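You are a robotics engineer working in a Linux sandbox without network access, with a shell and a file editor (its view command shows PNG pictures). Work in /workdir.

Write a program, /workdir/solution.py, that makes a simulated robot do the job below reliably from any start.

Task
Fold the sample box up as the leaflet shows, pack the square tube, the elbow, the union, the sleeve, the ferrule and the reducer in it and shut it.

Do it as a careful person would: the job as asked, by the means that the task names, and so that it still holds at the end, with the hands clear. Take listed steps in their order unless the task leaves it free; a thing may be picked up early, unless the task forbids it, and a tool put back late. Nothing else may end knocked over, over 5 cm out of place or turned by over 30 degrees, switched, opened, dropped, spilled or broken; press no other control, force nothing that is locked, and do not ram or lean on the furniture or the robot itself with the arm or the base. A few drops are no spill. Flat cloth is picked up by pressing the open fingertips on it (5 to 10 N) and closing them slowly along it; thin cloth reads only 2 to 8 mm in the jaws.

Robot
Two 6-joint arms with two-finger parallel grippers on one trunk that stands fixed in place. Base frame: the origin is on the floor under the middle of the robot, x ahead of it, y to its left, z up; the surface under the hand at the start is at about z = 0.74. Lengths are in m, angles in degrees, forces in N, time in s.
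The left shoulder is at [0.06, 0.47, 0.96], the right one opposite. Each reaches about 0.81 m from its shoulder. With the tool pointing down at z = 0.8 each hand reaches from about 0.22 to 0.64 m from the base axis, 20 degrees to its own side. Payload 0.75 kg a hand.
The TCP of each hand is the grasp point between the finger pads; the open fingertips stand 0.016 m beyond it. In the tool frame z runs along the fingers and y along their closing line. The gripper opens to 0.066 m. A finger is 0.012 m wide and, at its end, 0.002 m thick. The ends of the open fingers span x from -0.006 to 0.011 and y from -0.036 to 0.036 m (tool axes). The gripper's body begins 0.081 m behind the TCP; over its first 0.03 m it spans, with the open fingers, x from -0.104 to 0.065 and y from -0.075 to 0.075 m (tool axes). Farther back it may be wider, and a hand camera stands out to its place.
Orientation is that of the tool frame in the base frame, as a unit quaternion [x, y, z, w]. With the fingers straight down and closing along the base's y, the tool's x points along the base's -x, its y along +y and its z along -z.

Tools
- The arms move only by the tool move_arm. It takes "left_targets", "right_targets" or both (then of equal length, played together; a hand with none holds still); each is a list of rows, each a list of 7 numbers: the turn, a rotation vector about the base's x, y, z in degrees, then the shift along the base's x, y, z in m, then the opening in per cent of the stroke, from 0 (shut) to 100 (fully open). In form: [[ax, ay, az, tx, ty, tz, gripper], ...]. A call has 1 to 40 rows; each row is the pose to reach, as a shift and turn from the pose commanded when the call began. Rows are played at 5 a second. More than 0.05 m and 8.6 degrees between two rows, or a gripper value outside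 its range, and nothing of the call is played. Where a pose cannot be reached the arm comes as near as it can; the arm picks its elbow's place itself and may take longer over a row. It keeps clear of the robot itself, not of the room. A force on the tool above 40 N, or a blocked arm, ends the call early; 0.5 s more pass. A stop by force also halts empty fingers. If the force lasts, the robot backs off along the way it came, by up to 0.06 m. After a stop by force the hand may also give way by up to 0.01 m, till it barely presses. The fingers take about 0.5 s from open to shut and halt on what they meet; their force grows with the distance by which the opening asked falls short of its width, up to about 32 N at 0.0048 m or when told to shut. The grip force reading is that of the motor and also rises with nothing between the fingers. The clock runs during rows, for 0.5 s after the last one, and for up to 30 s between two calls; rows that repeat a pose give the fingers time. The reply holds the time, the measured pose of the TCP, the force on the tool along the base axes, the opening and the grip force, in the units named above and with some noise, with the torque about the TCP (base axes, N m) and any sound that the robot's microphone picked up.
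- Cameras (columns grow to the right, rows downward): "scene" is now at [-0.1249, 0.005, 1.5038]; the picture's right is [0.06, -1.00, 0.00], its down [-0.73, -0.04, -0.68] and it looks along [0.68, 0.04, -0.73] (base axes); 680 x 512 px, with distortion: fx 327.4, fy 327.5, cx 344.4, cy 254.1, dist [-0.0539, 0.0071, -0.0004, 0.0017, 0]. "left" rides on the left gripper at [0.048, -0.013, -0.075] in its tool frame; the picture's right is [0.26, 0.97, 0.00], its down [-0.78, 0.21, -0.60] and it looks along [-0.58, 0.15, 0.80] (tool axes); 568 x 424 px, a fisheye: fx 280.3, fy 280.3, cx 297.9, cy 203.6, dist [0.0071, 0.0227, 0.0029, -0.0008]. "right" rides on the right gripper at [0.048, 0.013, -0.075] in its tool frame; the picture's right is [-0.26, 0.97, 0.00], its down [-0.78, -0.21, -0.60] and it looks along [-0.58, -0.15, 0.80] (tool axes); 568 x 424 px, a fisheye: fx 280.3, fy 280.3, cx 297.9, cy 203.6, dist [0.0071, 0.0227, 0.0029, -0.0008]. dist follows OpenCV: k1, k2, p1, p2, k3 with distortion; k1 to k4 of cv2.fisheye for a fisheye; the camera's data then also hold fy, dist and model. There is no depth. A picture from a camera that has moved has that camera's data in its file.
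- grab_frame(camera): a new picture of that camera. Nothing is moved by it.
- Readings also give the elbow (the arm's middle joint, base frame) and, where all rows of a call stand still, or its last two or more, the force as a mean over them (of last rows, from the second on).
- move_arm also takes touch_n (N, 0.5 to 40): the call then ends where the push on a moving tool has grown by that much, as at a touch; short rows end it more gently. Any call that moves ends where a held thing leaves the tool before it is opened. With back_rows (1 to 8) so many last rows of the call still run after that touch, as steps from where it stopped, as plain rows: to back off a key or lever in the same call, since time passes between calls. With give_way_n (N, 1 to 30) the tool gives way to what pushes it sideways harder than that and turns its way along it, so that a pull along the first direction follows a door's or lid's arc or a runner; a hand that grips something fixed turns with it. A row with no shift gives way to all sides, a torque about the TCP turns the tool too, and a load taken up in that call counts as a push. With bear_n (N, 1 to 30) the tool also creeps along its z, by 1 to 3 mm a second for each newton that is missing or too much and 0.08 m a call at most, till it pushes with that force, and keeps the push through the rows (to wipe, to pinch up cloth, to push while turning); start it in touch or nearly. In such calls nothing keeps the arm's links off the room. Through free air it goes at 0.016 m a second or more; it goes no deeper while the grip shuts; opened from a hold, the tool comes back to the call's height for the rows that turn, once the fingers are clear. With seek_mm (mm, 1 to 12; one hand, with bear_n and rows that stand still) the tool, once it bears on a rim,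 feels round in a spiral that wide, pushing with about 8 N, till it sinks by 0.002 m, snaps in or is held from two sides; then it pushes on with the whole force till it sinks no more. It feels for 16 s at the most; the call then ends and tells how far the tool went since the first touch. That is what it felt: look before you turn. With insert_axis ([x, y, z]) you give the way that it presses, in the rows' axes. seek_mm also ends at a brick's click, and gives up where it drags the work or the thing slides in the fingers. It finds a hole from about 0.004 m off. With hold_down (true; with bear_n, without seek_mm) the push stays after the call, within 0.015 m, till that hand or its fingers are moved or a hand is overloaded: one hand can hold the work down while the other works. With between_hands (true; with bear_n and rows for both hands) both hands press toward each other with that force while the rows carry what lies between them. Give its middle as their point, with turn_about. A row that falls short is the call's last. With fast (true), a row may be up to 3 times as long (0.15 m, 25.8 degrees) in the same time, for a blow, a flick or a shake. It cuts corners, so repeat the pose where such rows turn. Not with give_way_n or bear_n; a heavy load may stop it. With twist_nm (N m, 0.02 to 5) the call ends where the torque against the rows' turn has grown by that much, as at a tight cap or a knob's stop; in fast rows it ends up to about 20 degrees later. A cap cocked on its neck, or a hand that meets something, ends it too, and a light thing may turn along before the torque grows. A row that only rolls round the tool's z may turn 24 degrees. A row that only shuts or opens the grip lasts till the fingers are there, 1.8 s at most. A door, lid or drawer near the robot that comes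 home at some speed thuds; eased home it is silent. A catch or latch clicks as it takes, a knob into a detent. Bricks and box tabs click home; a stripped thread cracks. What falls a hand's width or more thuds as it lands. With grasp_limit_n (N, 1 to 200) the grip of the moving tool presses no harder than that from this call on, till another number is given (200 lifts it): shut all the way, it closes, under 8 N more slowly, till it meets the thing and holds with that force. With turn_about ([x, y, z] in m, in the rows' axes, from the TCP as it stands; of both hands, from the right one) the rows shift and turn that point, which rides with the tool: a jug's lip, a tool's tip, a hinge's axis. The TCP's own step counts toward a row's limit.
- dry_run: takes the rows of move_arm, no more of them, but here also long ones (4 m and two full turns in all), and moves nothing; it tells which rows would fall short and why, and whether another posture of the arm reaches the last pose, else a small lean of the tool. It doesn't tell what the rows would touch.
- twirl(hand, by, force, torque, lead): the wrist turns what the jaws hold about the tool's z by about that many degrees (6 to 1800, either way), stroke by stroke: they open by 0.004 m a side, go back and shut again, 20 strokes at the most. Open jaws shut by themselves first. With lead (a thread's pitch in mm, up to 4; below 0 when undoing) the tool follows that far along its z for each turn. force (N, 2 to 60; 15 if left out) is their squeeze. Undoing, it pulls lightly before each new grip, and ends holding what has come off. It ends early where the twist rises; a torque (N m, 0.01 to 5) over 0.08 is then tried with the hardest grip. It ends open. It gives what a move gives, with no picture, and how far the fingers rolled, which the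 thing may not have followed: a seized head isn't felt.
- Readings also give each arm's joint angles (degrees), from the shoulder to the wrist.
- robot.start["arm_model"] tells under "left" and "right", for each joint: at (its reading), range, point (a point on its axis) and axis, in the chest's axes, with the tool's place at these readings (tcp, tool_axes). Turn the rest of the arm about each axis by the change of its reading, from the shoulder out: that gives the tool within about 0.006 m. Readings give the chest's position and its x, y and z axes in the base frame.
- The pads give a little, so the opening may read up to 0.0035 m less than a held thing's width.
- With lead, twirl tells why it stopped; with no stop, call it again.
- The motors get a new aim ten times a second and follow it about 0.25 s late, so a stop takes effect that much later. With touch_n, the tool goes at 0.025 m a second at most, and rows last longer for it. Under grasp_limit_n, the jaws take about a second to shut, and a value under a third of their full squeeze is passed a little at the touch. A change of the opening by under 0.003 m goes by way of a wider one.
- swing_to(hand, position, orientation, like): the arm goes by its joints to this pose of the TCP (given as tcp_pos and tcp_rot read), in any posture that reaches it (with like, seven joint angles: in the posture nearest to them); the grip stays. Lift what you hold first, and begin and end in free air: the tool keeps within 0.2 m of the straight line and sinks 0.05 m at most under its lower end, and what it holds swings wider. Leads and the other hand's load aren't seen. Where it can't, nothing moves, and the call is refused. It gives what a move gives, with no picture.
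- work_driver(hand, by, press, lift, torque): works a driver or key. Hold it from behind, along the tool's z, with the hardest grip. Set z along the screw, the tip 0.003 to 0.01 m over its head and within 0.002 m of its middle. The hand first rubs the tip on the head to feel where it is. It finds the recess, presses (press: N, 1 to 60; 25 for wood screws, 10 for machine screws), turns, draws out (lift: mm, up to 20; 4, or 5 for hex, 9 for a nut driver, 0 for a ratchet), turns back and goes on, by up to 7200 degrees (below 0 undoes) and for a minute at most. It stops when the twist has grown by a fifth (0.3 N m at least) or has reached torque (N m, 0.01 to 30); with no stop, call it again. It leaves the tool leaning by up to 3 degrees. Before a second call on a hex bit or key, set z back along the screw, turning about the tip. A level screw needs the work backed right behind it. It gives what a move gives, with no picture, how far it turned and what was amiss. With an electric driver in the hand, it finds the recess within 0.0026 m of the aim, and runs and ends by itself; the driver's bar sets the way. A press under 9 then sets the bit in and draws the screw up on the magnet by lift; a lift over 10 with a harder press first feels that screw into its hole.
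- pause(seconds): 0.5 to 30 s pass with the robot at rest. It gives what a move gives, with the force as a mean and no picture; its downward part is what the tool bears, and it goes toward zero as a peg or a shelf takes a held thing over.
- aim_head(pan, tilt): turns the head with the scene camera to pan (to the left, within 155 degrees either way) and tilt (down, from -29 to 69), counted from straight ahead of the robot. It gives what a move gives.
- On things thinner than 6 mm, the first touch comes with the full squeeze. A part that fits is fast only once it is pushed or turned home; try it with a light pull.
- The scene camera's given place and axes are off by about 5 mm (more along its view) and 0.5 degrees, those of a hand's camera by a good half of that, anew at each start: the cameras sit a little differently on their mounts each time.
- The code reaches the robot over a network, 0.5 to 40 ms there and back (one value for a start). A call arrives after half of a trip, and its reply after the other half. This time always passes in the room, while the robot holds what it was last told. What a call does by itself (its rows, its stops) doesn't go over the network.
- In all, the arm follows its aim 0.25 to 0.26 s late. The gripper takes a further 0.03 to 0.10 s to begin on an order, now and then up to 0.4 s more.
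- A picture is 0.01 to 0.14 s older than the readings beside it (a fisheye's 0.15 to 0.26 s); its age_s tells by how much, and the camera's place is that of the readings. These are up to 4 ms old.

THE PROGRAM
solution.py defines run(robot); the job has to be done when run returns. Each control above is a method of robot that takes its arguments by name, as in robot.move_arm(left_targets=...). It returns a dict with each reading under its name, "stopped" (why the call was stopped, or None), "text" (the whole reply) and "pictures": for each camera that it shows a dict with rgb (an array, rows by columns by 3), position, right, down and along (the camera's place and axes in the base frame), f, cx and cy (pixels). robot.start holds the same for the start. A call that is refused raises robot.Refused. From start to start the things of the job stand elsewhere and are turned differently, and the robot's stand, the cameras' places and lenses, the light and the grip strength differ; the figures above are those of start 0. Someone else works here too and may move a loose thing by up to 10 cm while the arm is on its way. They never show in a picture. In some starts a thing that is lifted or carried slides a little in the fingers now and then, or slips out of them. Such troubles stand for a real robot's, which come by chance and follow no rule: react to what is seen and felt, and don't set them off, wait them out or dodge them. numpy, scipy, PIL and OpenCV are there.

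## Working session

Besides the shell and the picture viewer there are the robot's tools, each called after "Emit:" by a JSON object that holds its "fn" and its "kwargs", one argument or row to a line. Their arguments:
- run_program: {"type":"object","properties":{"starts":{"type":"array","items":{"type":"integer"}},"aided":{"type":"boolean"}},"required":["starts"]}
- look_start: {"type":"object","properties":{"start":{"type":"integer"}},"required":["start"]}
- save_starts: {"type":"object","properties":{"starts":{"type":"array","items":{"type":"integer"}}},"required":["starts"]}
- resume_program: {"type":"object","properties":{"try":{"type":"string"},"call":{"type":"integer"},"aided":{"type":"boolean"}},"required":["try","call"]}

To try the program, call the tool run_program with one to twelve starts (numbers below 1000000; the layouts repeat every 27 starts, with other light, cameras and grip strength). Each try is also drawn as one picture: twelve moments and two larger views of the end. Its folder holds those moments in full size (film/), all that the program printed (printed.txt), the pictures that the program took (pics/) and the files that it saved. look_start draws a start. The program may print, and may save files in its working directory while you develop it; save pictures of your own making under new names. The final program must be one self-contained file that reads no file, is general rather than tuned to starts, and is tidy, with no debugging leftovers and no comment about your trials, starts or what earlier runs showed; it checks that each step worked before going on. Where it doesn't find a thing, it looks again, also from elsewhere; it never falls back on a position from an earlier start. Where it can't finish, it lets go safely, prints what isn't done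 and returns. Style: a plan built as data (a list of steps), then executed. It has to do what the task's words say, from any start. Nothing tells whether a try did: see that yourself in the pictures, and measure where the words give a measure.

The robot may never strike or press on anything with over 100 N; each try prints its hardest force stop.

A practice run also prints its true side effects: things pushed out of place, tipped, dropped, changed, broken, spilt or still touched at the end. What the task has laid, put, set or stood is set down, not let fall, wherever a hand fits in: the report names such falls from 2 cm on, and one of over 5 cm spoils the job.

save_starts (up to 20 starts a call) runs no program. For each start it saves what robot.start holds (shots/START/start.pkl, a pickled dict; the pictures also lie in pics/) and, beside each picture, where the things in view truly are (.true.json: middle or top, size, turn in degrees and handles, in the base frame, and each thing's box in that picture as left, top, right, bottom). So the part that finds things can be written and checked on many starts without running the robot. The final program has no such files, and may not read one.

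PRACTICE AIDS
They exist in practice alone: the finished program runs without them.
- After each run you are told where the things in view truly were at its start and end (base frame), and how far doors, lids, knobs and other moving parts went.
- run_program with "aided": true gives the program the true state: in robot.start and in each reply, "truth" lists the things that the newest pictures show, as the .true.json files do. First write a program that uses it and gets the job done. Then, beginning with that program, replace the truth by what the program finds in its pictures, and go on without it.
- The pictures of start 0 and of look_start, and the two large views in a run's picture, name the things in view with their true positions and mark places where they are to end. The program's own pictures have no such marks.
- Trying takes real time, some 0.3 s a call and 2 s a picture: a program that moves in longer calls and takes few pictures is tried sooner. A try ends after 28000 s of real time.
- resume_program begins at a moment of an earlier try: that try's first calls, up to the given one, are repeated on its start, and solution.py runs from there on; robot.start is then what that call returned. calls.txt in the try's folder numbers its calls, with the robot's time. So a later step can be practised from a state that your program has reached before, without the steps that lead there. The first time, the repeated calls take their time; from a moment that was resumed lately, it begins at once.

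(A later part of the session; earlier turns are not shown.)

Emit:
{"fn": "run_program", "kwargs": {
  "starts": [124,26,112,23,24,109],
  "aided": true
}}

```text
start 124: the program ran to its end; ended at 706 s after 519 calls; force stops 0; side effects: none; picture: runs/096_start124/film.png
truly, at the start (base frame, m): sample box middle [0.395, 0.043, 0.741], turned -178.0 degrees; square tube middle [0.353, 0.344, 0.75], turned -90.0 degrees; sample box inside top [0.395, 0.042, 0.742], turned -178.0 degrees; elbow middle [0.528, 0.306, 0.752], turned -105.0 degrees; union middle [0.55, 0.446, 0.755], turned -179.0 degrees; sleeve middle [0.49, -0.416, 0.75], turned -154.0 degrees; ferrule middle [0.627, -0.251, 0.751], turned 78.0 degrees; reducer middle [0.672, -0.334, 0.755], turned 78.0 degrees; sample box right front ear middle [0.263, 0.14, 0.741], turned to -0.0 degrees (shut 90.0, open 0.0); sample box front wall middle [0.391, 0.145, 0.741], turned to -0.0 degrees (shut 90.0, open 0.0); sample box wall top middle [0.39, 0.174, 0.741], turned to -0.0 degrees (shut 90.0, open 0.0); sample box inner wall middle [0.389, 0.203, 0.741], turned to -0.0 degrees (shut 90.0, open 0.0); sample box right side middle [0.267, 0.038, 0.741], turned to 0.0 degrees (shut 90.0, open 0.0); sample box right back ear middle [0.271, -0.063, 0.741], turned to 0.0 degrees (shut 90.0, open 0.0); sample box left front ear middle [0.519, 0.149, 0.741], turned to -0.0 degrees (shut 90.0, open 0.0); sample box right lid wing middle [0.284, -0.165, 0.741], turned to 0.0 degrees (shut 90.0, open 0.0)
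truly, at the end (base frame, m): sample box middle [0.401, 0.103, 0.741], turned -178.0 degrees; square tube middle [0.348, 0.335, 0.75], turned -30.0 degrees; sample box inside top [0.401, 0.101, 0.742], turned -178.0 degrees; elbow middle [0.513, 0.359, 0.752], turned -105.0 degrees; union middle [0.55, 0.446, 0.755], turned -179.0 degrees; sleeve middle [0.49, -0.416, 0.75], turned -154.0 degrees; ferrule middle [0.583, -0.447, 0.751], turned 64.0 degrees; reducer middle [0.672, -0.334, 0.755], turned 78.0 degrees; sample box inner wall middle [0.395, 0.263, 0.741], turned to 0.0 degrees (shut 90.0, open 0.0); sample box lid middle [0.407, -0.097, 0.741], turned to 0.0 degrees (shut 90.0, open 0.0); sample box wall top middle [0.396, 0.234, 0.741], turned to -0.0 degrees (shut 90.0, open 0.0); sample box front wall middle [0.397, 0.204, 0.741], turned to 0.0 degrees (shut 90.0, open 0.0); sample box right lid wing middle [0.289, -0.104, 0.741], turned to 0.6 degrees (shut 90.0, open 0.0); sample box lid flap middle [0.41, -0.191, 0.741], turned to 0.3 degrees (shut 90.0, open 0.0); sample box right front ear middle [0.27, 0.2, 0.741], turned to 0.3 degrees (shut 90.0, open 0.0); sample box back wall middle [0.404, 0.001, 0.741], turned to -0.1 degrees (shut 90.0, open 0.0)
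truly, parts that move: sample box right front ear turns from 90 (shut) to 0 (open) degrees: -0 at the start, -0 to 0.7 on the way, 0.3 at the end; sample box front wall turns from 90 (shut) to 0 (open) degrees: -0 at the start, -0.1 to 0.9 on the way, 0 at the end; sample box wall top turns from 90 (shut) to 0 (open) degrees: -0 at the start, -0.2 to -0 on the way, -0 at the end; sample box inner wall turns from 90 (shut) to 0 (open) degrees: -0 at the start, -0 to 0.3 on the way, 0 at the end; sample box right side turns from 90 (shut) to 0 (open) degrees: 0 at the start, 0 to 0.3 on the way, 0.2 at the end; sample box right back ear turns from 90 (shut) to 0 (open) degrees: 0 at the start, 0 to 0.1 on the way, 0.1 at the end; sample box left front ear turns from 90 (shut) to 0 (open) degrees: -0 at the start, -0 to 0.7 on the way, 0.4 at the end; sample box right lid wing turns from 90 (shut) to 0 (open) degrees: 0 at the start, 0 to 0.6 on the way, 0.6 at the end
DONE t 96.8

start 26: the program ran to its end; ended at 685 s after 510 calls; force stops 0; side effects: none; picture: runs/096_start26/film.png
truly, at the start (base frame, m): sample box middle [0.439, -0.064, 0.741], turned 173.0 degrees; square tube middle [0.371, 0.415, 0.75], turned -145.0 degrees; sample box inside top [0.439, -0.065, 0.742], turned 173.0 degrees; elbow middle [0.419, 0.255, 0.752], turned -100.0 degrees; union middle [0.333, 0.186, 0.755], turned -42.0 degrees; sleeve middle [0.486, -0.471, 0.75], turned -96.0 degrees; ferrule middle [0.294, -0.448, 0.751], turned 114.0 degrees; reducer middle [0.405, -0.431, 0.755], turned 156.0 degrees; sample box right front ear middle [0.325, 0.053, 0.741], turned to -0.0 degrees (shut 90.0, open 0.0); sample box wall top middle [0.456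, 0.066, 0.741], turned to -0.0 degrees (shut 90.0, open 0.0); sample box inner wall middle [0.459, 0.095, 0.741], turned to -0.0 degrees (shut 90.0, open 0.0); sample box front wall middle [0.452, 0.037, 0.741], turned to -0.0 degrees (shut 90.0, open 0.0); sample box right side middle [0.312, -0.048, 0.741], turned to 0.0 degrees (shut 90.0, open 0.0); sample box lid middle [0.413, -0.262, 0.741], turned to 0.0 degrees (shut 90.0, open 0.0); sample box lid flap middle [0.401, -0.355, 0.741], turned to -0.0 degrees (shut 90.0, open 0.0); sample box back wall middle [0.426, -0.165, 0.741], turned to -0.0 degrees (shut 90.0, open 0.0)
truly, at the end (base frame, m): sample box middle [0.412, 0.103, 0.741], turned -178.0 degrees; square tube middle [0.371, 0.415, 0.75], turned -145.0 degrees; sample box inside top [0.412, 0.102, 0.742], turned -178.0 degrees; elbow middle [0.473, 0.368, 0.752], turned -105.0 degrees; union middle [0.565, 0.344, 0.755], turned 0.0 degrees; sleeve middle [0.486, -0.471, 0.75], turned -96.0 degrees; ferrule middle [0.294, -0.448, 0.751], turned 114.0 degrees; reducer middle [0.405, -0.431, 0.755], turned 156.0 degrees; sample box lid middle [0.418, -0.096, 0.741], turned to 0.0 degrees (shut 90.0, open 0.0); sample box inner wall middle [0.407, 0.263, 0.741], turned to 0.0 degrees (shut 90.0, open 0.0); sample box wall top middle [0.408, 0.234, 0.741], turned to -0.0 degrees (shut 90.0, open 0.0); sample box right lid wing middle [0.3, -0.104, 0.741], turned to 0.5 degrees (shut 90.0, open 0.0); sample box front wall middle [0.409, 0.205, 0.741], turned to 0.0 degrees (shut 90.0, open 0.0); sample box lid flap middle [0.421, -0.19, 0.741], turned to 0.2 degrees (shut 90.0, open 0.0); sample box right front ear middle [0.281, 0.201, 0.741],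 turned to 0.3 degrees (shut 90.0, open 0.0); sample box back wall middle [0.415, 0.002, 0.741], turned to -0.0 degrees (shut 90.0, open 0.0)
truly, parts that move: sample box right front ear turns from 90 (shut) to 0 (open) degrees: -0 at the start, -0 to 0.7 on the way, 0.3 at the end; sample box wall top turns from 90 (shut) to 0 (open) degrees: -0 at the start, -0.1 to -0 on the way, -0 at the end; sample box inner wall turns from 90 (shut) to 0 (open) degrees: -0 at the start, -0 to 0.2 on the way, 0 at the end; sample box front wall turns from 90 (shut) to 0 (open) degrees: -0 at the start, -0.1 to 0.7 on the way, 0 at the end; sample box right side turns from 90 (shut) to 0 (open) degrees: 0 at the start, 0 to 0.5 on the way, 0.3 at the end; sample box lid turns from 90 (shut) to 0 (open) degrees: 0 at the start, -0.2 to 0.2 on the way, 0 at the end; sample box lid flap turns from 90 (shut) to 0 (open) degrees: -0 at the start, -0 to 5.2 on the way, 0.2 at the end; sample box back wall turns from 90 (shut) to 0 (open) degrees: -0 at the start, -0.1 to 0.2 on the way, -0 at the end
DONE t 76.5

start 112: the program ran to its end; ended at 745 s after 547 calls; force stops 0; side effects: none; picture: runs/096_start112/film.png
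truly, at the start (base frame, m): sample box middle [0.388, -0.127, 0.741], turned -18.0 degrees; square tube middle [0.321, 0.377, 0.75], turned -11.0 degrees; sample box inside top [0.388, -0.126, 0.742], turned -18.0 degrees; elbow middle [0.501, 0.41, 0.752], turned -137.0 degrees; union middle [0.388, 0.264, 0.755], turned 91.0 degrees; sleeve middle [0.706, -0.376, 0.75], turned 7.0 degrees; ferrule middle [0.629, -0.284, 0.751], turned -80.0 degrees; reducer middle [0.386, -0.457, 0.755], turned -156.0 degrees; sample box front wall middle [0.356, -0.224, 0.741], turned to -0.0 degrees (shut 90.0, open 0.0); sample box wall top middle [0.347, -0.252, 0.741], turned to -0.0 degrees (shut 90.0, open 0.0); sample box inner wall middle [0.338, -0.279, 0.741], turned to -0.0 degrees (shut 90.0, open 0.0); sample box left front ear middle [0.235, -0.183, 0.741], turned to -0.0 degrees (shut 90.0, open 0.0); sample box right front ear middle [0.477, -0.264, 0.741], turned to -0.0 degrees (shut 90.0, open 0.0); sample box left lid wing middle [0.34, 0.103, 0.741], turned to 0.0 degrees (shut 90.0, open 0.0); sample box left side middle [0.266, -0.087, 0.741], turned to -0.0 degrees (shut 90.0, open 0.0); sample box right side middle [0.51, -0.168, 0.741], turned to 0.0 degrees (shut 90.0, open 0.0)
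truly, at the end (base frame, m): sample box middle [0.408, -0.105, 0.741], turned -1.0 degrees; square tube middle [0.328, 0.39, 0.75], turned -30.0 degrees; sample box inside top [0.409, -0.104, 0.742], turned -1.0 degrees; elbow middle [0.501, 0.41, 0.752], turned -137.0 degrees; union middle [0.411, 0.47, 0.755], turned 180.0 degrees; sleeve middle [0.706, -0.376, 0.75], turned 7.0 degrees; ferrule middle [0.585, -0.349, 0.751], turned -95.0 degrees; reducer middle [0.386, -0.457, 0.755], turned -156.0 degrees; sample box inner wall middle [0.405, -0.265, 0.741], turned to 0.1 degrees (shut 90.0, open 0.0); sample box lid middle [0.413, 0.094, 0.741], turned to 0.1 degrees (shut 90.0, open 0.0); sample box wall top middle [0.406, -0.236, 0.741], turned to -0.1 degrees (shut 90.0, open 0.0); sample box left lid wing middle [0.294, 0.101, 0.741], turned to 0.6 degrees (shut 90.0, open 0.0); sample box front wall middle [0.406, -0.207, 0.741], turned to 0.0 degrees (shut 90.0, open 0.0); sample box left front ear middle [0.279, -0.204, 0.741], turned to 0.1 degrees (shut 90.0, open 0.0); sample box lid flap middle [0.415, 0.188, 0.741], turned to 0.9 degrees (shut 90.0, open 0.0); sample box back wall middle [0.411, -0.004, 0.741], turned to -0.1 degrees (shut 90.0, open 0.0)
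truly, parts that move: sample box front wall turns from 90 (shut) to 0 (open) degrees: -0 at the start, -0.1 to 0.8 on the way, 0 at the end; sample box wall top turns from 90 (shut) to 0 (open) degrees: -0 at the start, -0.2 to -0 on the way, -0.1 at the end; sample box inner wall turns from 90 (shut) to 0 (open) degrees: -0 at the start, -0 to 0.3 on the way, 0.1 at the end; sample box left front ear turns from 90 (shut) to 0 (open) degrees: -0 at the start, -0 to 0.2 on the way, 0.1 at the end; sample box right front ear turns from 90 (shut) to 0 (open) degrees: -0 at the start, -0 to 0.5 on the way, 0.3 at the end; sample box left lid wing turns from 90 (shut) to 0 (open) degrees: 0 at the start, 0 to 0.6 on the way, 0.6 at the end; sample box left side turns from 90 (shut) to 0 (open) degrees: -0 at the start, -0 to 0.3 on the way, 0.2 at the end; sample box right side turns from 90 (shut) to 0 (open) degrees: 0 at the start, 0 to 14.4 on the way, 0.1 at the end
DONE t 96.2

start 23: the program ran to its end; ended at 745 s after 564 calls; force stops 0; side effects: none; picture: runs/096_start23/film.png
truly, at the start (base frame, m): sample box middle [0.317, 0.1, 0.741], turned -175.0 degrees; square tube middle [0.269, 0.384, 0.75], turned -106.0 degrees; sample box inside top [0.317, 0.099, 0.742], turned -175.0 degrees; elbow middle [0.438, 0.47, 0.752], turned -101.0 degrees; union middle [0.367, 0.391, 0.755], turned -161.0 degrees; sleeve middle [0.604, -0.307, 0.75], turned -13.0 degrees; ferrule middle [0.312, -0.223, 0.753], turned 122.0 degrees; reducer middle [0.306, -0.397, 0.755], turned 19.0 degrees; sample box lid middle [0.333, -0.099, 0.741], turned to 0.0 degrees (shut 90.0, open 0.0); sample box lid flap middle [0.341, -0.192, 0.741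], turned to -0.0 degrees (shut 90.0, open 0.0); sample box back wall middle [0.326, -0.001, 0.741], turned to -0.0 degrees (shut 90.0, open 0.0); sample box left lid wing middle [0.452, -0.093, 0.741], turned to 0.0 degrees (shut 90.0, open 0.0); sample box right lid wing middle [0.216, -0.112, 0.741], turned to 0.0 degrees (shut 90.0, open 0.0); sample box left back ear middle [0.453, 0.01, 0.741], turned to 0.0 degrees (shut 90.0, open 0.0); sample box wall top middle [0.307, 0.231, 0.741], turned to -0.0 degrees (shut 90.0, open 0.0); sample box front wall middle [0.309, 0.202, 0.741], turned to -0.0 degrees (shut 90.0, open 0.0)
truly, at the end (base frame, m): sample box middle [0.403, 0.104, 0.741], turned -179.0 degrees; square tube middle [0.269, 0.384, 0.75], turned -106.0 degrees; sample box inside top [0.403, 0.103, 0.742], turned -179.0 degrees; elbow middle [0.438, 0.47, 0.752], turned -101.0 degrees; union middle [0.367, 0.391, 0.755], turned -161.0 degrees; sleeve middle [0.583, -0.388, 0.75], turned -28.0 degrees; ferrule middle [0.42, -0.387, 0.751], turned 76.0 degrees; reducer middle [0.306, -0.397, 0.755], turned 19.0 degrees; sample box inner wall middle [0.399, 0.264, 0.741], turned to 0.0 degrees (shut 90.0, open 0.0); sample box wall top middle [0.4, 0.235, 0.741], turned to -0.0 degrees (shut 90.0, open 0.0); sample box lid middle [0.408, -0.096, 0.741], turned to 0.0 degrees (shut 90.0, open 0.0); sample box right lid wing middle [0.29, -0.102, 0.741], turned to 0.6 degrees (shut 90.0, open 0.0); sample box front wall middle [0.401, 0.206, 0.741], turned to 0.0 degrees (shut 90.0, open 0.0); sample box right front ear middle [0.273, 0.202, 0.741], turned to 0.3 degrees (shut 90.0, open 0.0); sample box lid flap middle [0.41, -0.19, 0.742], turned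 to 2.1 degrees (shut 90.0, open 0.0); sample box back wall middle [0.406, 0.002, 0.741], turned to -0.0 degrees (shut 90.0, open 0.0)
truly, parts that move: sample box lid turns from 90 (shut) to 0 (open) degrees: 0 at the start, -0.2 to 0.2 on the way, 0 at the end; sample box lid flap turns from 90 (shut) to 0 (open) degrees: -0 at the start, -0.4 to 14.9 on the way, 2.1 at the end; sample box back wall turns from 90 (shut) to 0 (open) degrees: -0 at the start, -0.1 to 0.2 on the way, -0 at the end; sample box left lid wing turns from 90 (shut) to 0 (open) degrees: 0 at the start, 0 to 14.7 on the way, 0.4 at the end; sample box right lid wing turns from 90 (shut) to 0 (open) degrees: 0 at the start, 0 to 0.6 on the way, 0.6 at the end; sample box left back ear turns from 90 (shut) to 0 (open) degrees: 0 at the start, 0 to 0.2 on the way, 0.1 at the end; sample box wall top turns from 90 (shut) to 0 (open) degrees: -0 at the start, -0.2 to -0 on the way, -0 at the end; sample box front wall turns from 90 (shut) to 0 (open) degrees: -0 at the start, -0.1 to 0.5 on the way, 0 at the end
DONE t 77.6

start 24: the program ran to its end; ended at 748 s after 552 calls; force stops 0; side effects: none; picture: runs/096_start24/film.png
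truly, at the start (base frame, m): sample box middle [0.38, -0.057, 0.741], turned 1.0 degrees; square tube middle [0.636, 0.389, 0.75], turned -113.0 degrees; sample box inside top [0.38, -0.055, 0.742], turned 1.0 degrees; elbow middle [0.443, 0.312, 0.752], turned -121.0 degrees; union middle [0.59, 0.253, 0.755], turned -59.0 degrees; sleeve middle [0.522, -0.33, 0.75], turned 30.0 degrees; ferrule middle [0.657, -0.274, 0.751], turned -14.0 degrees; reducer middle [0.277, -0.266, 0.755], turned -168.0 degrees; sample box lid middle [0.377, 0.143, 0.741], turned to 0.0 degrees (shut 90.0, open 0.0); sample box left lid wing middle [0.259, 0.145, 0.741], turned to 0.0 degrees (shut 90.0, open 0.0); sample box back wall middle [0.379, 0.045, 0.741], turned to -0.0 degrees (shut 90.0, open 0.0); sample box lid flap middle [0.376, 0.237, 0.741], turned to -0.0 degrees (shut 90.0, open 0.0); sample box left back ear middle [0.251, 0.042, 0.741], turned to 0.0 degrees (shut 90.0, open 0.0); sample box right lid wing middle [0.496, 0.148, 0.741], turned to 0.0 degrees (shut 90.0, open 0.0); sample box right back ear middle [0.507, 0.046, 0.741], turned to 0.0 degrees (shut 90.0, open 0.0); sample box left side middle [0.252, -0.059, 0.741], turned to -0.0 degrees (shut 90.0, open 0.0)
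truly, at the end (base frame, m): sample box middle [0.408, -0.103, 0.741], turned -3.0 degrees; square tube middle [0.636, 0.389, 0.75], turned -113.0 degrees; sample box inside top [0.408, -0.101, 0.742], turned -3.0 degrees; elbow middle [0.43, 0.415, 0.752], turned -105.0 degrees; union middle [0.528, 0.391, 0.755], turned 0.0 degrees; sleeve middle [0.523, -0.35, 0.75], turned 14.0 degrees; ferrule middle [0.657, -0.274, 0.751], turned -14.0 degrees; reducer middle [0.306, -0.349, 0.755], turned 177.0 degrees; sample box inner wall middle [0.4, -0.262, 0.741], turned to 0.0 degrees (shut 90.0, open 0.0); sample box lid middle [0.418, 0.097, 0.741], turned to 0.0 degrees (shut 90.0, open 0.0); sample box wall top middle [0.401, -0.234, 0.741], turned to -0.0 degrees (shut 90.0, open 0.0); sample box left lid wing middle [0.3, 0.107, 0.741], turned to 0.5 degrees (shut 90.0, open 0.0); sample box front wall middle [0.403, -0.204, 0.741], turned to 0.0 degrees (shut 90.0, open 0.0); sample box left front ear middle [0.275, -0.197, 0.741], turned to 0.3 degrees (shut 90.0, open 0.0); sample box lid flap middle [0.423, 0.191, 0.741], turned to 0.3 degrees (shut 90.0, open 0.0); sample box back wall middle [0.413, -0.001, 0.741], turned to -0.0 degrees (shut 90.0, open 0.0)
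truly, parts that move: sample box lid turns from 90 (shut) to 0 (open) degrees: 0 at the start, -0.2 to 0.1 on the way, 0 at the end; sample box left lid wing turns from 90 (shut) to 0 (open) degrees: 0 at the start, 0 to 0.5 on the way, 0.5 at the end; sample box back wall turns from 90 (shut) to 0 (open) degrees: -0 at the start, -0.1 to 0.2 on the way, -0 at the end; sample box lid flap turns from 90 (shut) to 0 (open) degrees: -0 at the start, -0 to 5.2 on the way, 0.3 at the end; sample box left back ear turns from 90 (shut) to 0 (open) degrees: 0 at the start, 0 to 0.2 on the way, 0.1 at the end; sample box right lid wing turns from 90 (shut) to 0 (open) degrees: 0 at the start, 0 to 15.2 on the way, 0.6 at the end; sample box right back ear turns from 90 (shut) to 0 (open) degrees: 0 at the start, 0 to 0.1 on the way, 0 at the end; sample box left side turns from 90 (shut) to 0 (open) degrees: -0 at the start, -0 to 0.4 on the way, 0.2 at the end
DONE t 112.4

start 109: the program ran to its end; ended at 722 s after 546 calls; force stops 0; side effects: none; picture: runs/096_start109/film.png
truly, at the start (base frame, m): sample box middle [0.44, 0.082, 0.741], turned 152.0 degrees; square tube middle [0.676, 0.375, 0.75], turned 108.0 degrees; sample box inside top [0.439, 0.081, 0.742], turned 152.0 degrees; elbow middle [0.336, 0.414, 0.752], turned -100.0 degrees; union middle [0.562, 0.482, 0.755], turned 177.0 degrees; sleeve middle [0.266, -0.405, 0.75], turned 170.0 degrees; ferrule middle [0.557, -0.271, 0.751], turned 167.0 degrees; reducer middle [0.464, -0.294, 0.755], turned 86.0 degrees; sample box right lid wing middle [0.241, -0.043, 0.741], turned to 0.0 degrees (shut 90.0, open 0.0); sample box lid middle [0.347, -0.094, 0.741], turned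 to 0.0 degrees (shut 90.0, open 0.0); sample box right back ear middle [0.28, 0.052, 0.741], turned to 0.0 degrees (shut 90.0, open 0.0); sample box lid flap middle [0.303, -0.178, 0.741], turned to -0.0 degrees (shut 90.0, open 0.0); sample box back wall middle [0.393, -0.008, 0.741], turned to -0.0 degrees (shut 90.0, open 0.0); sample box right front ear middle [0.374, 0.232, 0.741], turned to -0.0 degrees (shut 90.0, open 0.0); sample box inner wall middle [0.514, 0.224, 0.741], turned to -0.0 degrees (shut 90.0, open 0.0); sample box wall top middle [0.501, 0.199, 0.741], turned to -0.0 degrees (shut 90.0, open 0.0)
truly, at the end (base frame, m): sample box middle [0.404, 0.108, 0.741], turned -177.0 degrees; square tube middle [0.676, 0.375, 0.75], turned 108.0 degrees; sample box inside top [0.404, 0.107, 0.742], turned -177.0 degrees; elbow middle [0.336, 0.414, 0.752], turned -100.0 degrees; union middle [0.562, 0.482, 0.755], turned 177.0 degrees; sleeve middle [0.266, -0.405, 0.75], turned 170.0 degrees; ferrule middle [0.582, -0.4, 0.751], turned 151.0 degrees; reducer middle [0.462, -0.382, 0.755], turned 56.0 degrees; sample box inner wall middle [0.395, 0.268, 0.741], turned to 0.1 degrees (shut 90.0, open 0.0); sample box lid middle [0.414, -0.092, 0.741], turned to 0.1 degrees (shut 90.0, open 0.0); sample box wall top middle [0.397, 0.239, 0.741], turned to -0.1 degrees (shut 90.0, open 0.0); sample box right lid wing middle [0.296, -0.101, 0.741], turned to 0.6 degrees (shut 90.0, open 0.0); sample box front wall middle [0.398, 0.209, 0.741], turned to 0.0 degrees (shut 90.0, open 0.0); sample box right front ear middle [0.271, 0.203, 0.741], turned to 0.4 degrees (shut 90.0, open 0.0); sample box lid flap middle [0.419, -0.185, 0.742], turned to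 1.4 degrees (shut 90.0, open 0.0); sample box back wall middle [0.409, 0.006, 0.741], turned to -0.1 degrees (shut 90.0, open 0.0)
truly, parts that move: sample box right lid wing turns from 90 (shut) to 0 (open) degrees: 0 at the start, 0 to 0.6 on the way, 0.6 at the end; sample box lid turns from 90 (shut) to 0 (open) degrees: 0 at the start, -0.1 to 0.2 on the way, 0.1 at the end; sample box right back ear turns from 90 (shut) to 0 (open) degrees: 0 at the start, 0 to 0.1 on the way, 0.1 at the end; sample box lid flap turns from 90 (shut) to 0 (open) degrees: -0 at the start, -0 to 14.9 on the way, 1.4 at the end; sample box back wall turns from 90 (shut) to 0 (open) degrees: -0 at the start, -0.1 to 0.2 on the way, -0.1 at the end; sample box right front ear turns from 90 (shut) to 0 (open) degrees: -0 at the start, -0 to 0.6 on the way, 0.4 at the end; sample box inner wall turns from 90 (shut) to 0 (open) degrees: -0 at the start, -0 to 0.3 on the way, 0.1 at the end; sample box wall top turns from 90 (shut) to 0 (open) degrees: -0 at the start, -0.2 to -0 on the way, -0.1 at the end
DONE t 76.5
```

```bash
cd /workdir; cat > /tmp/f2.py <<'EOF'
import glob,sys,collections
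tot=collections.defaultdict(lambda:[0,0])
for d in sorted(glob.glob(f'runs/{sys.argv[1]}_start*')):
    per=collections.defaultdict(list)
    for l in open(d+'/pry.txt'):
        p=l.split()
        if len(p[1])>1: per[p[0]].append('('+' '.join(p[1:])[:30]+')'); continue
        if p[2]=='over': per[p[0]].append(p[1]+':over'); continue
        nums=[x for x in p[2:] if x[0] in '0123456789?-']
        per[p[0]].append(f"{p[1]}:{'/'.join(x.split('.')[0] for x in nums)}{'+' if 'ok' in p else '-'}")
        for k in ((p[1],p[0][:4]),(p[1],'all')): tot[k][0]+='ok' in p; tot[k][1]+=1
    for k,v in per.items(): print(d[14:],k,' '.join(v))
for k in sorted(tot): print(*k,tot[k],end='\n' if k[1]=='wing' else '  ')
EOF
python3 /tmp/f2.py 096
```

```text
109 side- A:5/0- B:1/0- C:5/10+ D:1/0- E:5/14+ F:2/0- F:2/0- E:5/11+ D:1/10+ C:5/1- B:2/14+ A:5/1-
109 wing- A:5/0- B:1/11+ C:5/1- D:2/13+ E:5/1- F:3/14+ F:2/0- E:6/14+ D:1/10+ C:5/10+ B:1/1- A:6/0-
109 flap A:5/14+ B:1/0- C:4/0- D:1/14+ E:4/1- F:3/14+ F:1/0- E:5/14+ D:1/1- C:6/14+ B:2/14+ A:6/14+
112 side+ A:4/13+ B:1/0- C:5/10+ D:0/10+ E:4/1- F:2/13+ F:1/1- E:5/14+ D:0/10+ C:over B:over A:3/12+
112 wing+ A:4/0- B:0/1- C:6/13+ D:1/10+ E:4/1- F:3/13+ F:1/0- E:5/1- D:2/11+ C:5/0- B:1/1- A:5/14+
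112 flap A:5/13+ B:0/0- C:5/1- D:1/14+ E:5/0- F:2/0- F:2/0- E:5/0- D:0/0- C:4/0- B:1/13+ A:5/0-
124 side- A:4/13+ B:1/0- C:5/10+ D:1/0- E:5/0- F:2/1- F:2/14+ E:4/13+ D:1/10+ C:4/10+ B:1/1- A:5/14+
124 wing- A:4/0- B:0/0- C:4/10+ D:0/0- E:5/0- F:2/0- F:2/13+ E:4/0- D:1/12+ C:4/10+ B:0/1- A:5/14+
124 flap A:5/0- B:0/0- C:4/0- D:1/0- E:4/0- F:2/0- F:2/0- E:5/0- D:1/0- C:5/0- B:1/0- A:4/0-
23 side- A:5/0- B:1/0- C:4/10+ D:1/10+ E:5/1- F:3/14+ F:1/0- E:5/11+ D:1/10+ C:4/1- B:1/14+ A:3/1-
23 wing- A:5/0- B:1/0- C:5/0- D:1/0- E:5/13+ F:0/0- F:1/13+ E:4/11+ D:1/10+ C:4/10+ B:0/1- A:5/14+
23 flap A:5/0- B:1/0- C:5/0- D:1/0- E:5/0- F:2/0- F:2/0- E:5/1- D:2/14+ C:4/1- B:2/14+ A:5/2-
24 side+ A:5/0- B:1/0- C:5/10+ D:1/11+ E:5/1- F:3/13+ F:2/0- E:5/0- D:1/11+ C:5/11+ B:2/1- A:6/14+
24 wing+ A:5/0- B:0/0- C:5/10+ D:1/10+ E:4/1- F:3/14+ F:1/1- E:5/14+ D:0/10+ C:3/10+ B:1/1- A:6/15+
24 flap A:5/0- B:1/0- C:4/0- D:1/0- E:5/0- F:2/0- F:2/0- E:4/0- D:0/0- C:4/0- B:1/0- A:5/0-
26 side- A:5/0- B:0/0- C:4/11+ D:0/0- E:5/0- F:2/0- F:2/0- E:5/0- D:1/10+ C:5/0- B:1/0- A:5/1-
26 wing- A:4/0- B:1/0- C:5/10+ D:0/1- E:5/14+ F:1/1- F:2/13+ E:4/11+ D:1/10+ C:4/1- B:2/14+ A:5/2-
26 flap A:4/0- B:1/0- C:5/0- D:1/0- E:5/0- F:2/0- F:1/0- E:4/0- D:0/0- C:4/0- B:1/0- A:4/0-
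A all [12, 36]  A flap [3, 12]  A side [5, 12]  A wing [4, 12]
B all [7, 35]  B flap [3, 12]  B side [2, 11]  B wing [2, 12]
C all [17, 35]  C flap [1, 12]  C side [8, 11]  C wing [8, 12]
D all [21, 36]  D flap [3, 12]  D side [9, 12]  D wing [9, 12]
E all [12, 36]  E flap [1, 12]  E side [5, 12]  E wing [6, 12]
F all [11, 36]  F flap [1, 12]  F side [4, 12]  F wing [6, 12]
```

```bash
cd /workdir && cat runs/096_start24/pry.txt; sed -n 1,40p runs/096_start24/feel.txt | cut -c1-120
```

```text
side+ A 5.2 g66 0.1 g56 FAIL F19
side+ B 1.6 g66 0.1 g57 FAIL F18
side+ C 5.5 g63 10.7 g57 ok F27
side+ D 1.4 g63 11.3 g59 ok F28
side+ E 5.5 g66 1.1 g54 FAIL F17
side+ F 3.4 13.9 g58 ok F25
side+ F 2.6 0.1 g54 FAIL F11
side+ E 5.4 g66 0.1 g57 FAIL F16
side+ D 1.5 g63 11.4 g59 ok F25
side+ C 5.0 g64 11.0 g57 ok F25
side+ B 2.1 g66 1.2 g54 FAIL F17
side+ A 6.2 g66 14.7 g65 ok F24
wing+ A 5.0 g66 0.4 g54 FAIL F12
wing+ B 0.9 g66 0.7 g54 FAIL F11
wing+ C 5.2 g63 10.2 g59 ok F26
wing+ D 1.0 g64 10.4 g58 ok F28
wing+ E 4.7 g66 1.3 g54 FAIL F15
wing+ F 3.1 14.6 g61 ok F26
wing+ F 1.7 1.0 g56 FAIL F19
wing+ E 5.2 g66 14.0 g66 ok F26
wing+ D 0.9 g63 10.5 g58 ok F27
wing+ C 3.8 g64 10.5 g58 ok F27
wing+ B 1.2 g66 1.4 g53 FAIL F18
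wing+ A 6.1 g66 15.2 g65 ok F27
flap A 5.0 g66 0.1 g56 FAIL F24
flap B 1.1 g66 0.2 g56 FAIL F17
flap C 4.9 g66 0.1 g53 FAIL F22
flap D 1.0 g66 0.2 g52 FAIL F19
flap E 5.2 g66 0.1 g53 FAIL F16
flap F 2.0 0.2 g53 FAIL F15
flap F 2.2 0.1 g53 FAIL F21
flap E 4.7 g66 0.2 g53 FAIL F22
flap D 0.9 g66 0.2 g53 FAIL F22
flap C 4.8 g66 0.2 g53 FAIL F22
flap B 1.2 g66 0.2 g56 FAIL F22
flap A 5.1 g66 0.3 g54 FAIL F20
76 z -1.0 miss -1.4 -1.0 tip [163.7 -56.6  -1.8] g66 [-8. -4.  7.] [ 2. -6. 15.]
77 z -0.1 miss -1.5 -0.1 tip [163.5 -56.6  -1.8] g65 [-10.  -6.  11.] [ 2. -6. 16.]
78 o -3.6 miss -3.6 0.6 tip [151.5 -55.7  -1.2] g66 [27. 11. -4.] [ 1. -3. 19.]
79 o -1.4 miss -1.4 0.5 tip [150.  -56.9  -1.4] g66 [26. 11. -4.] [ 0. -4. 19.]
80 z -0.4 miss -1.2 -0.4 tip [148.8 -58.9   3.5] g66 [23.  9.  2.] [-2. -3. 19.]
82 z -0.1 miss -1.8 -0.1 tip [148.2 -59.2   3.4] g66 [10. -1. 15.] [ 0. -3. 18.]
83 z -2.1 miss -11.1 -2.1 tip [137.3 -59.4   9.7] g56 [17.  6.  6.] [-1. -2. 19.]
86 z 0.2 miss -0.3 0.2 tip [159.7 -55.8  -1.6] g65 [ 1.  2. 12.] [-1. -5. 18.]
87 z 0.0 miss -0.3 0.0 tip [159.7 -55.8  -1.6] g65 [ 2.  2. 12.] [ 0. -3. 18.]
88 o -3.1 miss -3.1 0.4 tip [146.9 -54.8  -1.2] g66 [26. 11. -5.] [-1. -1. 20.]
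89 o -1.3 miss -1.3 0.5 tip [145.6 -56.7  -1.2] g66 [27. 10. -5.] [-2. -2. 20.]
90 z -0.3 miss -1.0 -0.3 tip [144.8 -58.6  -0.1] g66 [24. 10.  2.] [-2. -2. 20.]
92 z -0.3 miss -1.6 -0.3 tip [144.3 -59.1  -0.3] g66 [ 8. -3. 14.] [-1. -2. 20.]
93 z -2.3 miss -11.3 -2.3 tip [132.7 -59.9   9.5] g57 [16.  5.  7.] [ 1. -4. 19.]
96 z 0.0 miss -0.7 0.0 tip [154.9 -56.7  -1.6] g65 [ 7.  6. 13.] [-0. -4. 19.]
97 z -0.1 miss -0.7 -0.1 tip [154.9 -56.7  -1.7] g65 [ 6.  5. 12.] [-0. -3. 20.]
98 o -3.1 miss -3.1 0.5 tip [142.5 -56.1  -1.2] g66 [28.  9. -5.] [-2. -2. 21.]
99 o -0.9 miss -0.9 0.7 tip [141.6 -57.3  -1. ] g66 [27. 11. -5.] [-3. -1. 21.]
100 z -0.3 miss -0.7 -0.3 tip [140.9 -59.4   3.7] g66 [23.  9.  2.] [-3. -2. 20.]
102 z -0.3 miss -2.0 -0.3 tip [139.6 -60.5   3.4] g63 [13.  0. 16.] [-2. -2. 20.]
103 z -1.7 miss -4.7 -1.7 tip [135.3 -63.7  10. ] g57 [25.  8.  5.] [-4. -1. 21.]
106 z -0.1 miss -1.0 -0.1 tip [150.6 -56.4  -1.8] g65 [ 7.  6. 14.] [-2. -2. 20.]
107 z -0.0 miss -1.0 -0.0 tip [150.6 -56.4  -1.8] g65 [ 5.  5. 14.] [-2. -1. 20.]
108 o -4.0 miss -4.0 0.6 tip [137.7 -54.2  -1.2] g66 [27. 12. -5.] [-4.  1. 22.]
109 o -0.8 miss -0.8 0.5 tip [136.9 -55.9  -1.2] g66 [23.  9. -5.] [-5.  2. 20.]
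110 z -0.4 miss -1.2 -0.4 tip [135.9 -58.2  -0.3] g66 [22. 10.  1.] [-6.  1. 20.]
112 z 0.0 miss -2.1 0.0 tip [135.  -59.5  -0.3] g63 [ 8. -3. 17.] [-5.  1. 20.]
113 z -1.1 miss -3.8 -1.1 tip [131.6 -63.3  10.8] g59 [26.  9.  5.] [-7.  2. 21.]
116 z 0.1 miss -0.0 0.1 tip [146.8 -56.5  -1.7] g65 [-6. -3. 12.] [-4. -0. 20.]
117 z -0.0 miss 0.1 -0.0 tip [146.9 -56.5  -1.7] g65 [ 0.  3. 12.] [-5.  0. 21.]
118 o -3.1 miss -3.1 0.6 tip [133.8 -55.6  -1.1] g66 [27. 10. -6.] [-6.  2. 22.]
119 o -0.5 miss -0.5 0.3 tip [133.3 -57.4  -1.4] g66 [26. 10. -5.] [-6.  1. 21.]
120 z -0.3 miss -0.6 -0.3 tip [132.7 -59.9   3.7] g66 [24. 11.  2.] [-7.  1. 20.]
122 z -0.2 miss -1.1 -0.2 tip [132.2 -60.7   3.6] g66 [12. -1. 14.] [-5.  1. 20.]
123 z -3.2 miss -14.0 -3.2 tip [117.8 -59.5   8.7] g54 [14.  5.  7.] [-5.  0. 21.]
126 z 0.0 miss 0.1 0.0 tip [143.4 -56.7  -1.7] g65 [10.  9. 12.] [-5. -1. 20.]
127 z -0.1 miss 0.1 -0.1 tip [143.5 -56.7  -1.8] g66 [10.  8. 13.] [-4. -1. 21.]
128 o -1.4 miss -1.4 2.1 tip [132.  -57.1   0.4] g66 [26.  9. -4.] [-5.  2. 21.]
129 o -0.3 miss -0.3 1.8 tip [131.6 -57.5  -0. ] g66 [25. 10. -4.] [-6. -0. 21.]
130 z -0.3 miss -0.4 -0.3 tip [131.5 -58.2   0.8] g66 [24. 10.  2.] [-6.  1. 22.]
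```

```bash
cd /workdir && sed -n 1,75p src/c_box.py; grep -n "def leaning" -A12 src/a_geom.py; ls runs/094_start124/*.pkl | grep '/s1[234]'; ls runs/093_start26/*.pkl runs/093_start112/*.pkl | grep '/s1[34]'
```

```text
# ---------------------------------------------------------------- the box

def mirrored(half):
    return half + [(-x, y) for x, y in reversed(half)]


def blank_panels():
    """Each panel of the flat blank: its parent, a point on its crease, the way it extends from there, its outline.

    The blank's frame has its origin in the middle of the floor, y toward the lid and z up.
    """
    panels = {
        "floor": (None, (0, 0), Y, mirrored([(0.101, -0.0746), (0.101, 0.0746)])),
        "front": ("floor", (0, -0.0746), -Y, mirrored([(0.1015, -0.1288), (0.1015, -0.0746)])),
        "top": ("front", (0, -0.1288), -Y, mirrored([(0.099, -0.1333), (0.099, -0.1288)])),
        "inner": ("top", (0, -0.1333), -Y, mirrored([(0.096, -0.185), (0.099, -0.1333)])),
        "back": ("floor", (0, 0.0746), Y, mirrored([(0.101, 0.0746), (0.101, 0.1285)])),
        "lid": ("back", (0, 0.1285), Y, mirrored([(0.0975, 0.1285), (0.0975, 0.2705)])),
        "flap": ("lid", (0, 0.2705), Y, mirrored([(0.093, 0.2705), (0.0805, 0.317)])),
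    }
    side = [(0.101, -0.0722), (0.1553, -0.0722), (0.1553, 0.0722), (0.101, 0.0722)]
    front_ear = [(0.1033, -0.1305), (0.1445, -0.1305), (0.1535, -0.111), (0.1535, -0.0722), (0.1033, -0.0722)]
    back_ear = [(0.1033, 0.0722), (0.1535, 0.0722), (0.1535, 0.112), (0.1435, 0.1315), (0.1033, 0.1315)]
    wing = [(0.0975, 0.1345), (0.105, 0.1362), (0.113, 0.141), (0.129, 0.1585), (0.144, 0.186), (0.144, 0.2495),
            (0.0975, 0.266)]
    for sign, mark in ((1, "+"), (-1, "-")):
        for name, parent, pivot, way, outline in (
                ("side", "floor", (0.101, 0), X, side),
                ("front ear", "side" + mark, (0.128, -0.0722), -Y, front_ear),
                ("back ear", "side" + mark, (0.128, 0.0722), Y, back_ear),
                ("wing", "lid", (0.0975, 0.2), X, wing)):
            panels[name + mark] = (parent, (sign * pivot[0], pivot[1]), way * [sign, 1, 1],
                                   [(sign * x, y) for x, y in outline[::sign]])
    return {name: (parent, np.array([*pivot, 0.0]), way, np.array([(x, y, 0.0) for x, y in outline]))
            for name, (parent, pivot, way, outline) in panels.items()}


PANELS = blank_panels()
NAMES = list(PANELS)


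def carried_by(name):
    """The panel and all that hang on it."""
    return [name] + [further for other in NAMES if PANELS[other][0] == name for further in carried_by(other)]


def edge_samples(step=0.005):
    """Points along the cut edges and creases: panel, place, outward normal and the panel beyond a crease (or -1)."""
    rows = []
    for index, (name, (parent, pivot, way, outline)) in enumerate(PANELS.items()):
        for first, second in zip(outline, np.roll(outline, -1, 0)):
            length = np.linalg.norm(second - first)
            normal = np.cross(unit(second - first), Z)
            count = int(length / step) if length > 0.007 else 0
            for share in (np.arange(count) + 0.5) / max(count, 1):
                place = first + share * (second - first)
                if any(PANELS[child][0] == name and abs((place - PANELS[child][1]) @ PANELS[child][2]) < 1e-4
                       for child in NAMES):
                    continue
                crease = parent is not None and abs((place - pivot) @ way) < 1e-4
                rows.append((index, place, normal, NAMES.index(parent) if crease else -1))
    return [np.array(column) for column in zip(*rows)]


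EDGES = edge_samples()


class Box:
    """Where the floor of the box lies and how far each crease is folded (degrees)."""

    def __init__(self, pose, angles=None):
        self.pose = pose
        self.angles = dict.fromkeys(NAMES[1:], 0.0) | (angles or {})
runs/094_start124/s12_306.pkl
runs/094_start124/s13_346.pkl
runs/094_start124/s14_488.pkl
runs/093_start112/s13_353.pkl
runs/093_start112/s14_413.pkl
runs/093_start26/s13_429.pkl
runs/093_start26/s14_490.pkl
```

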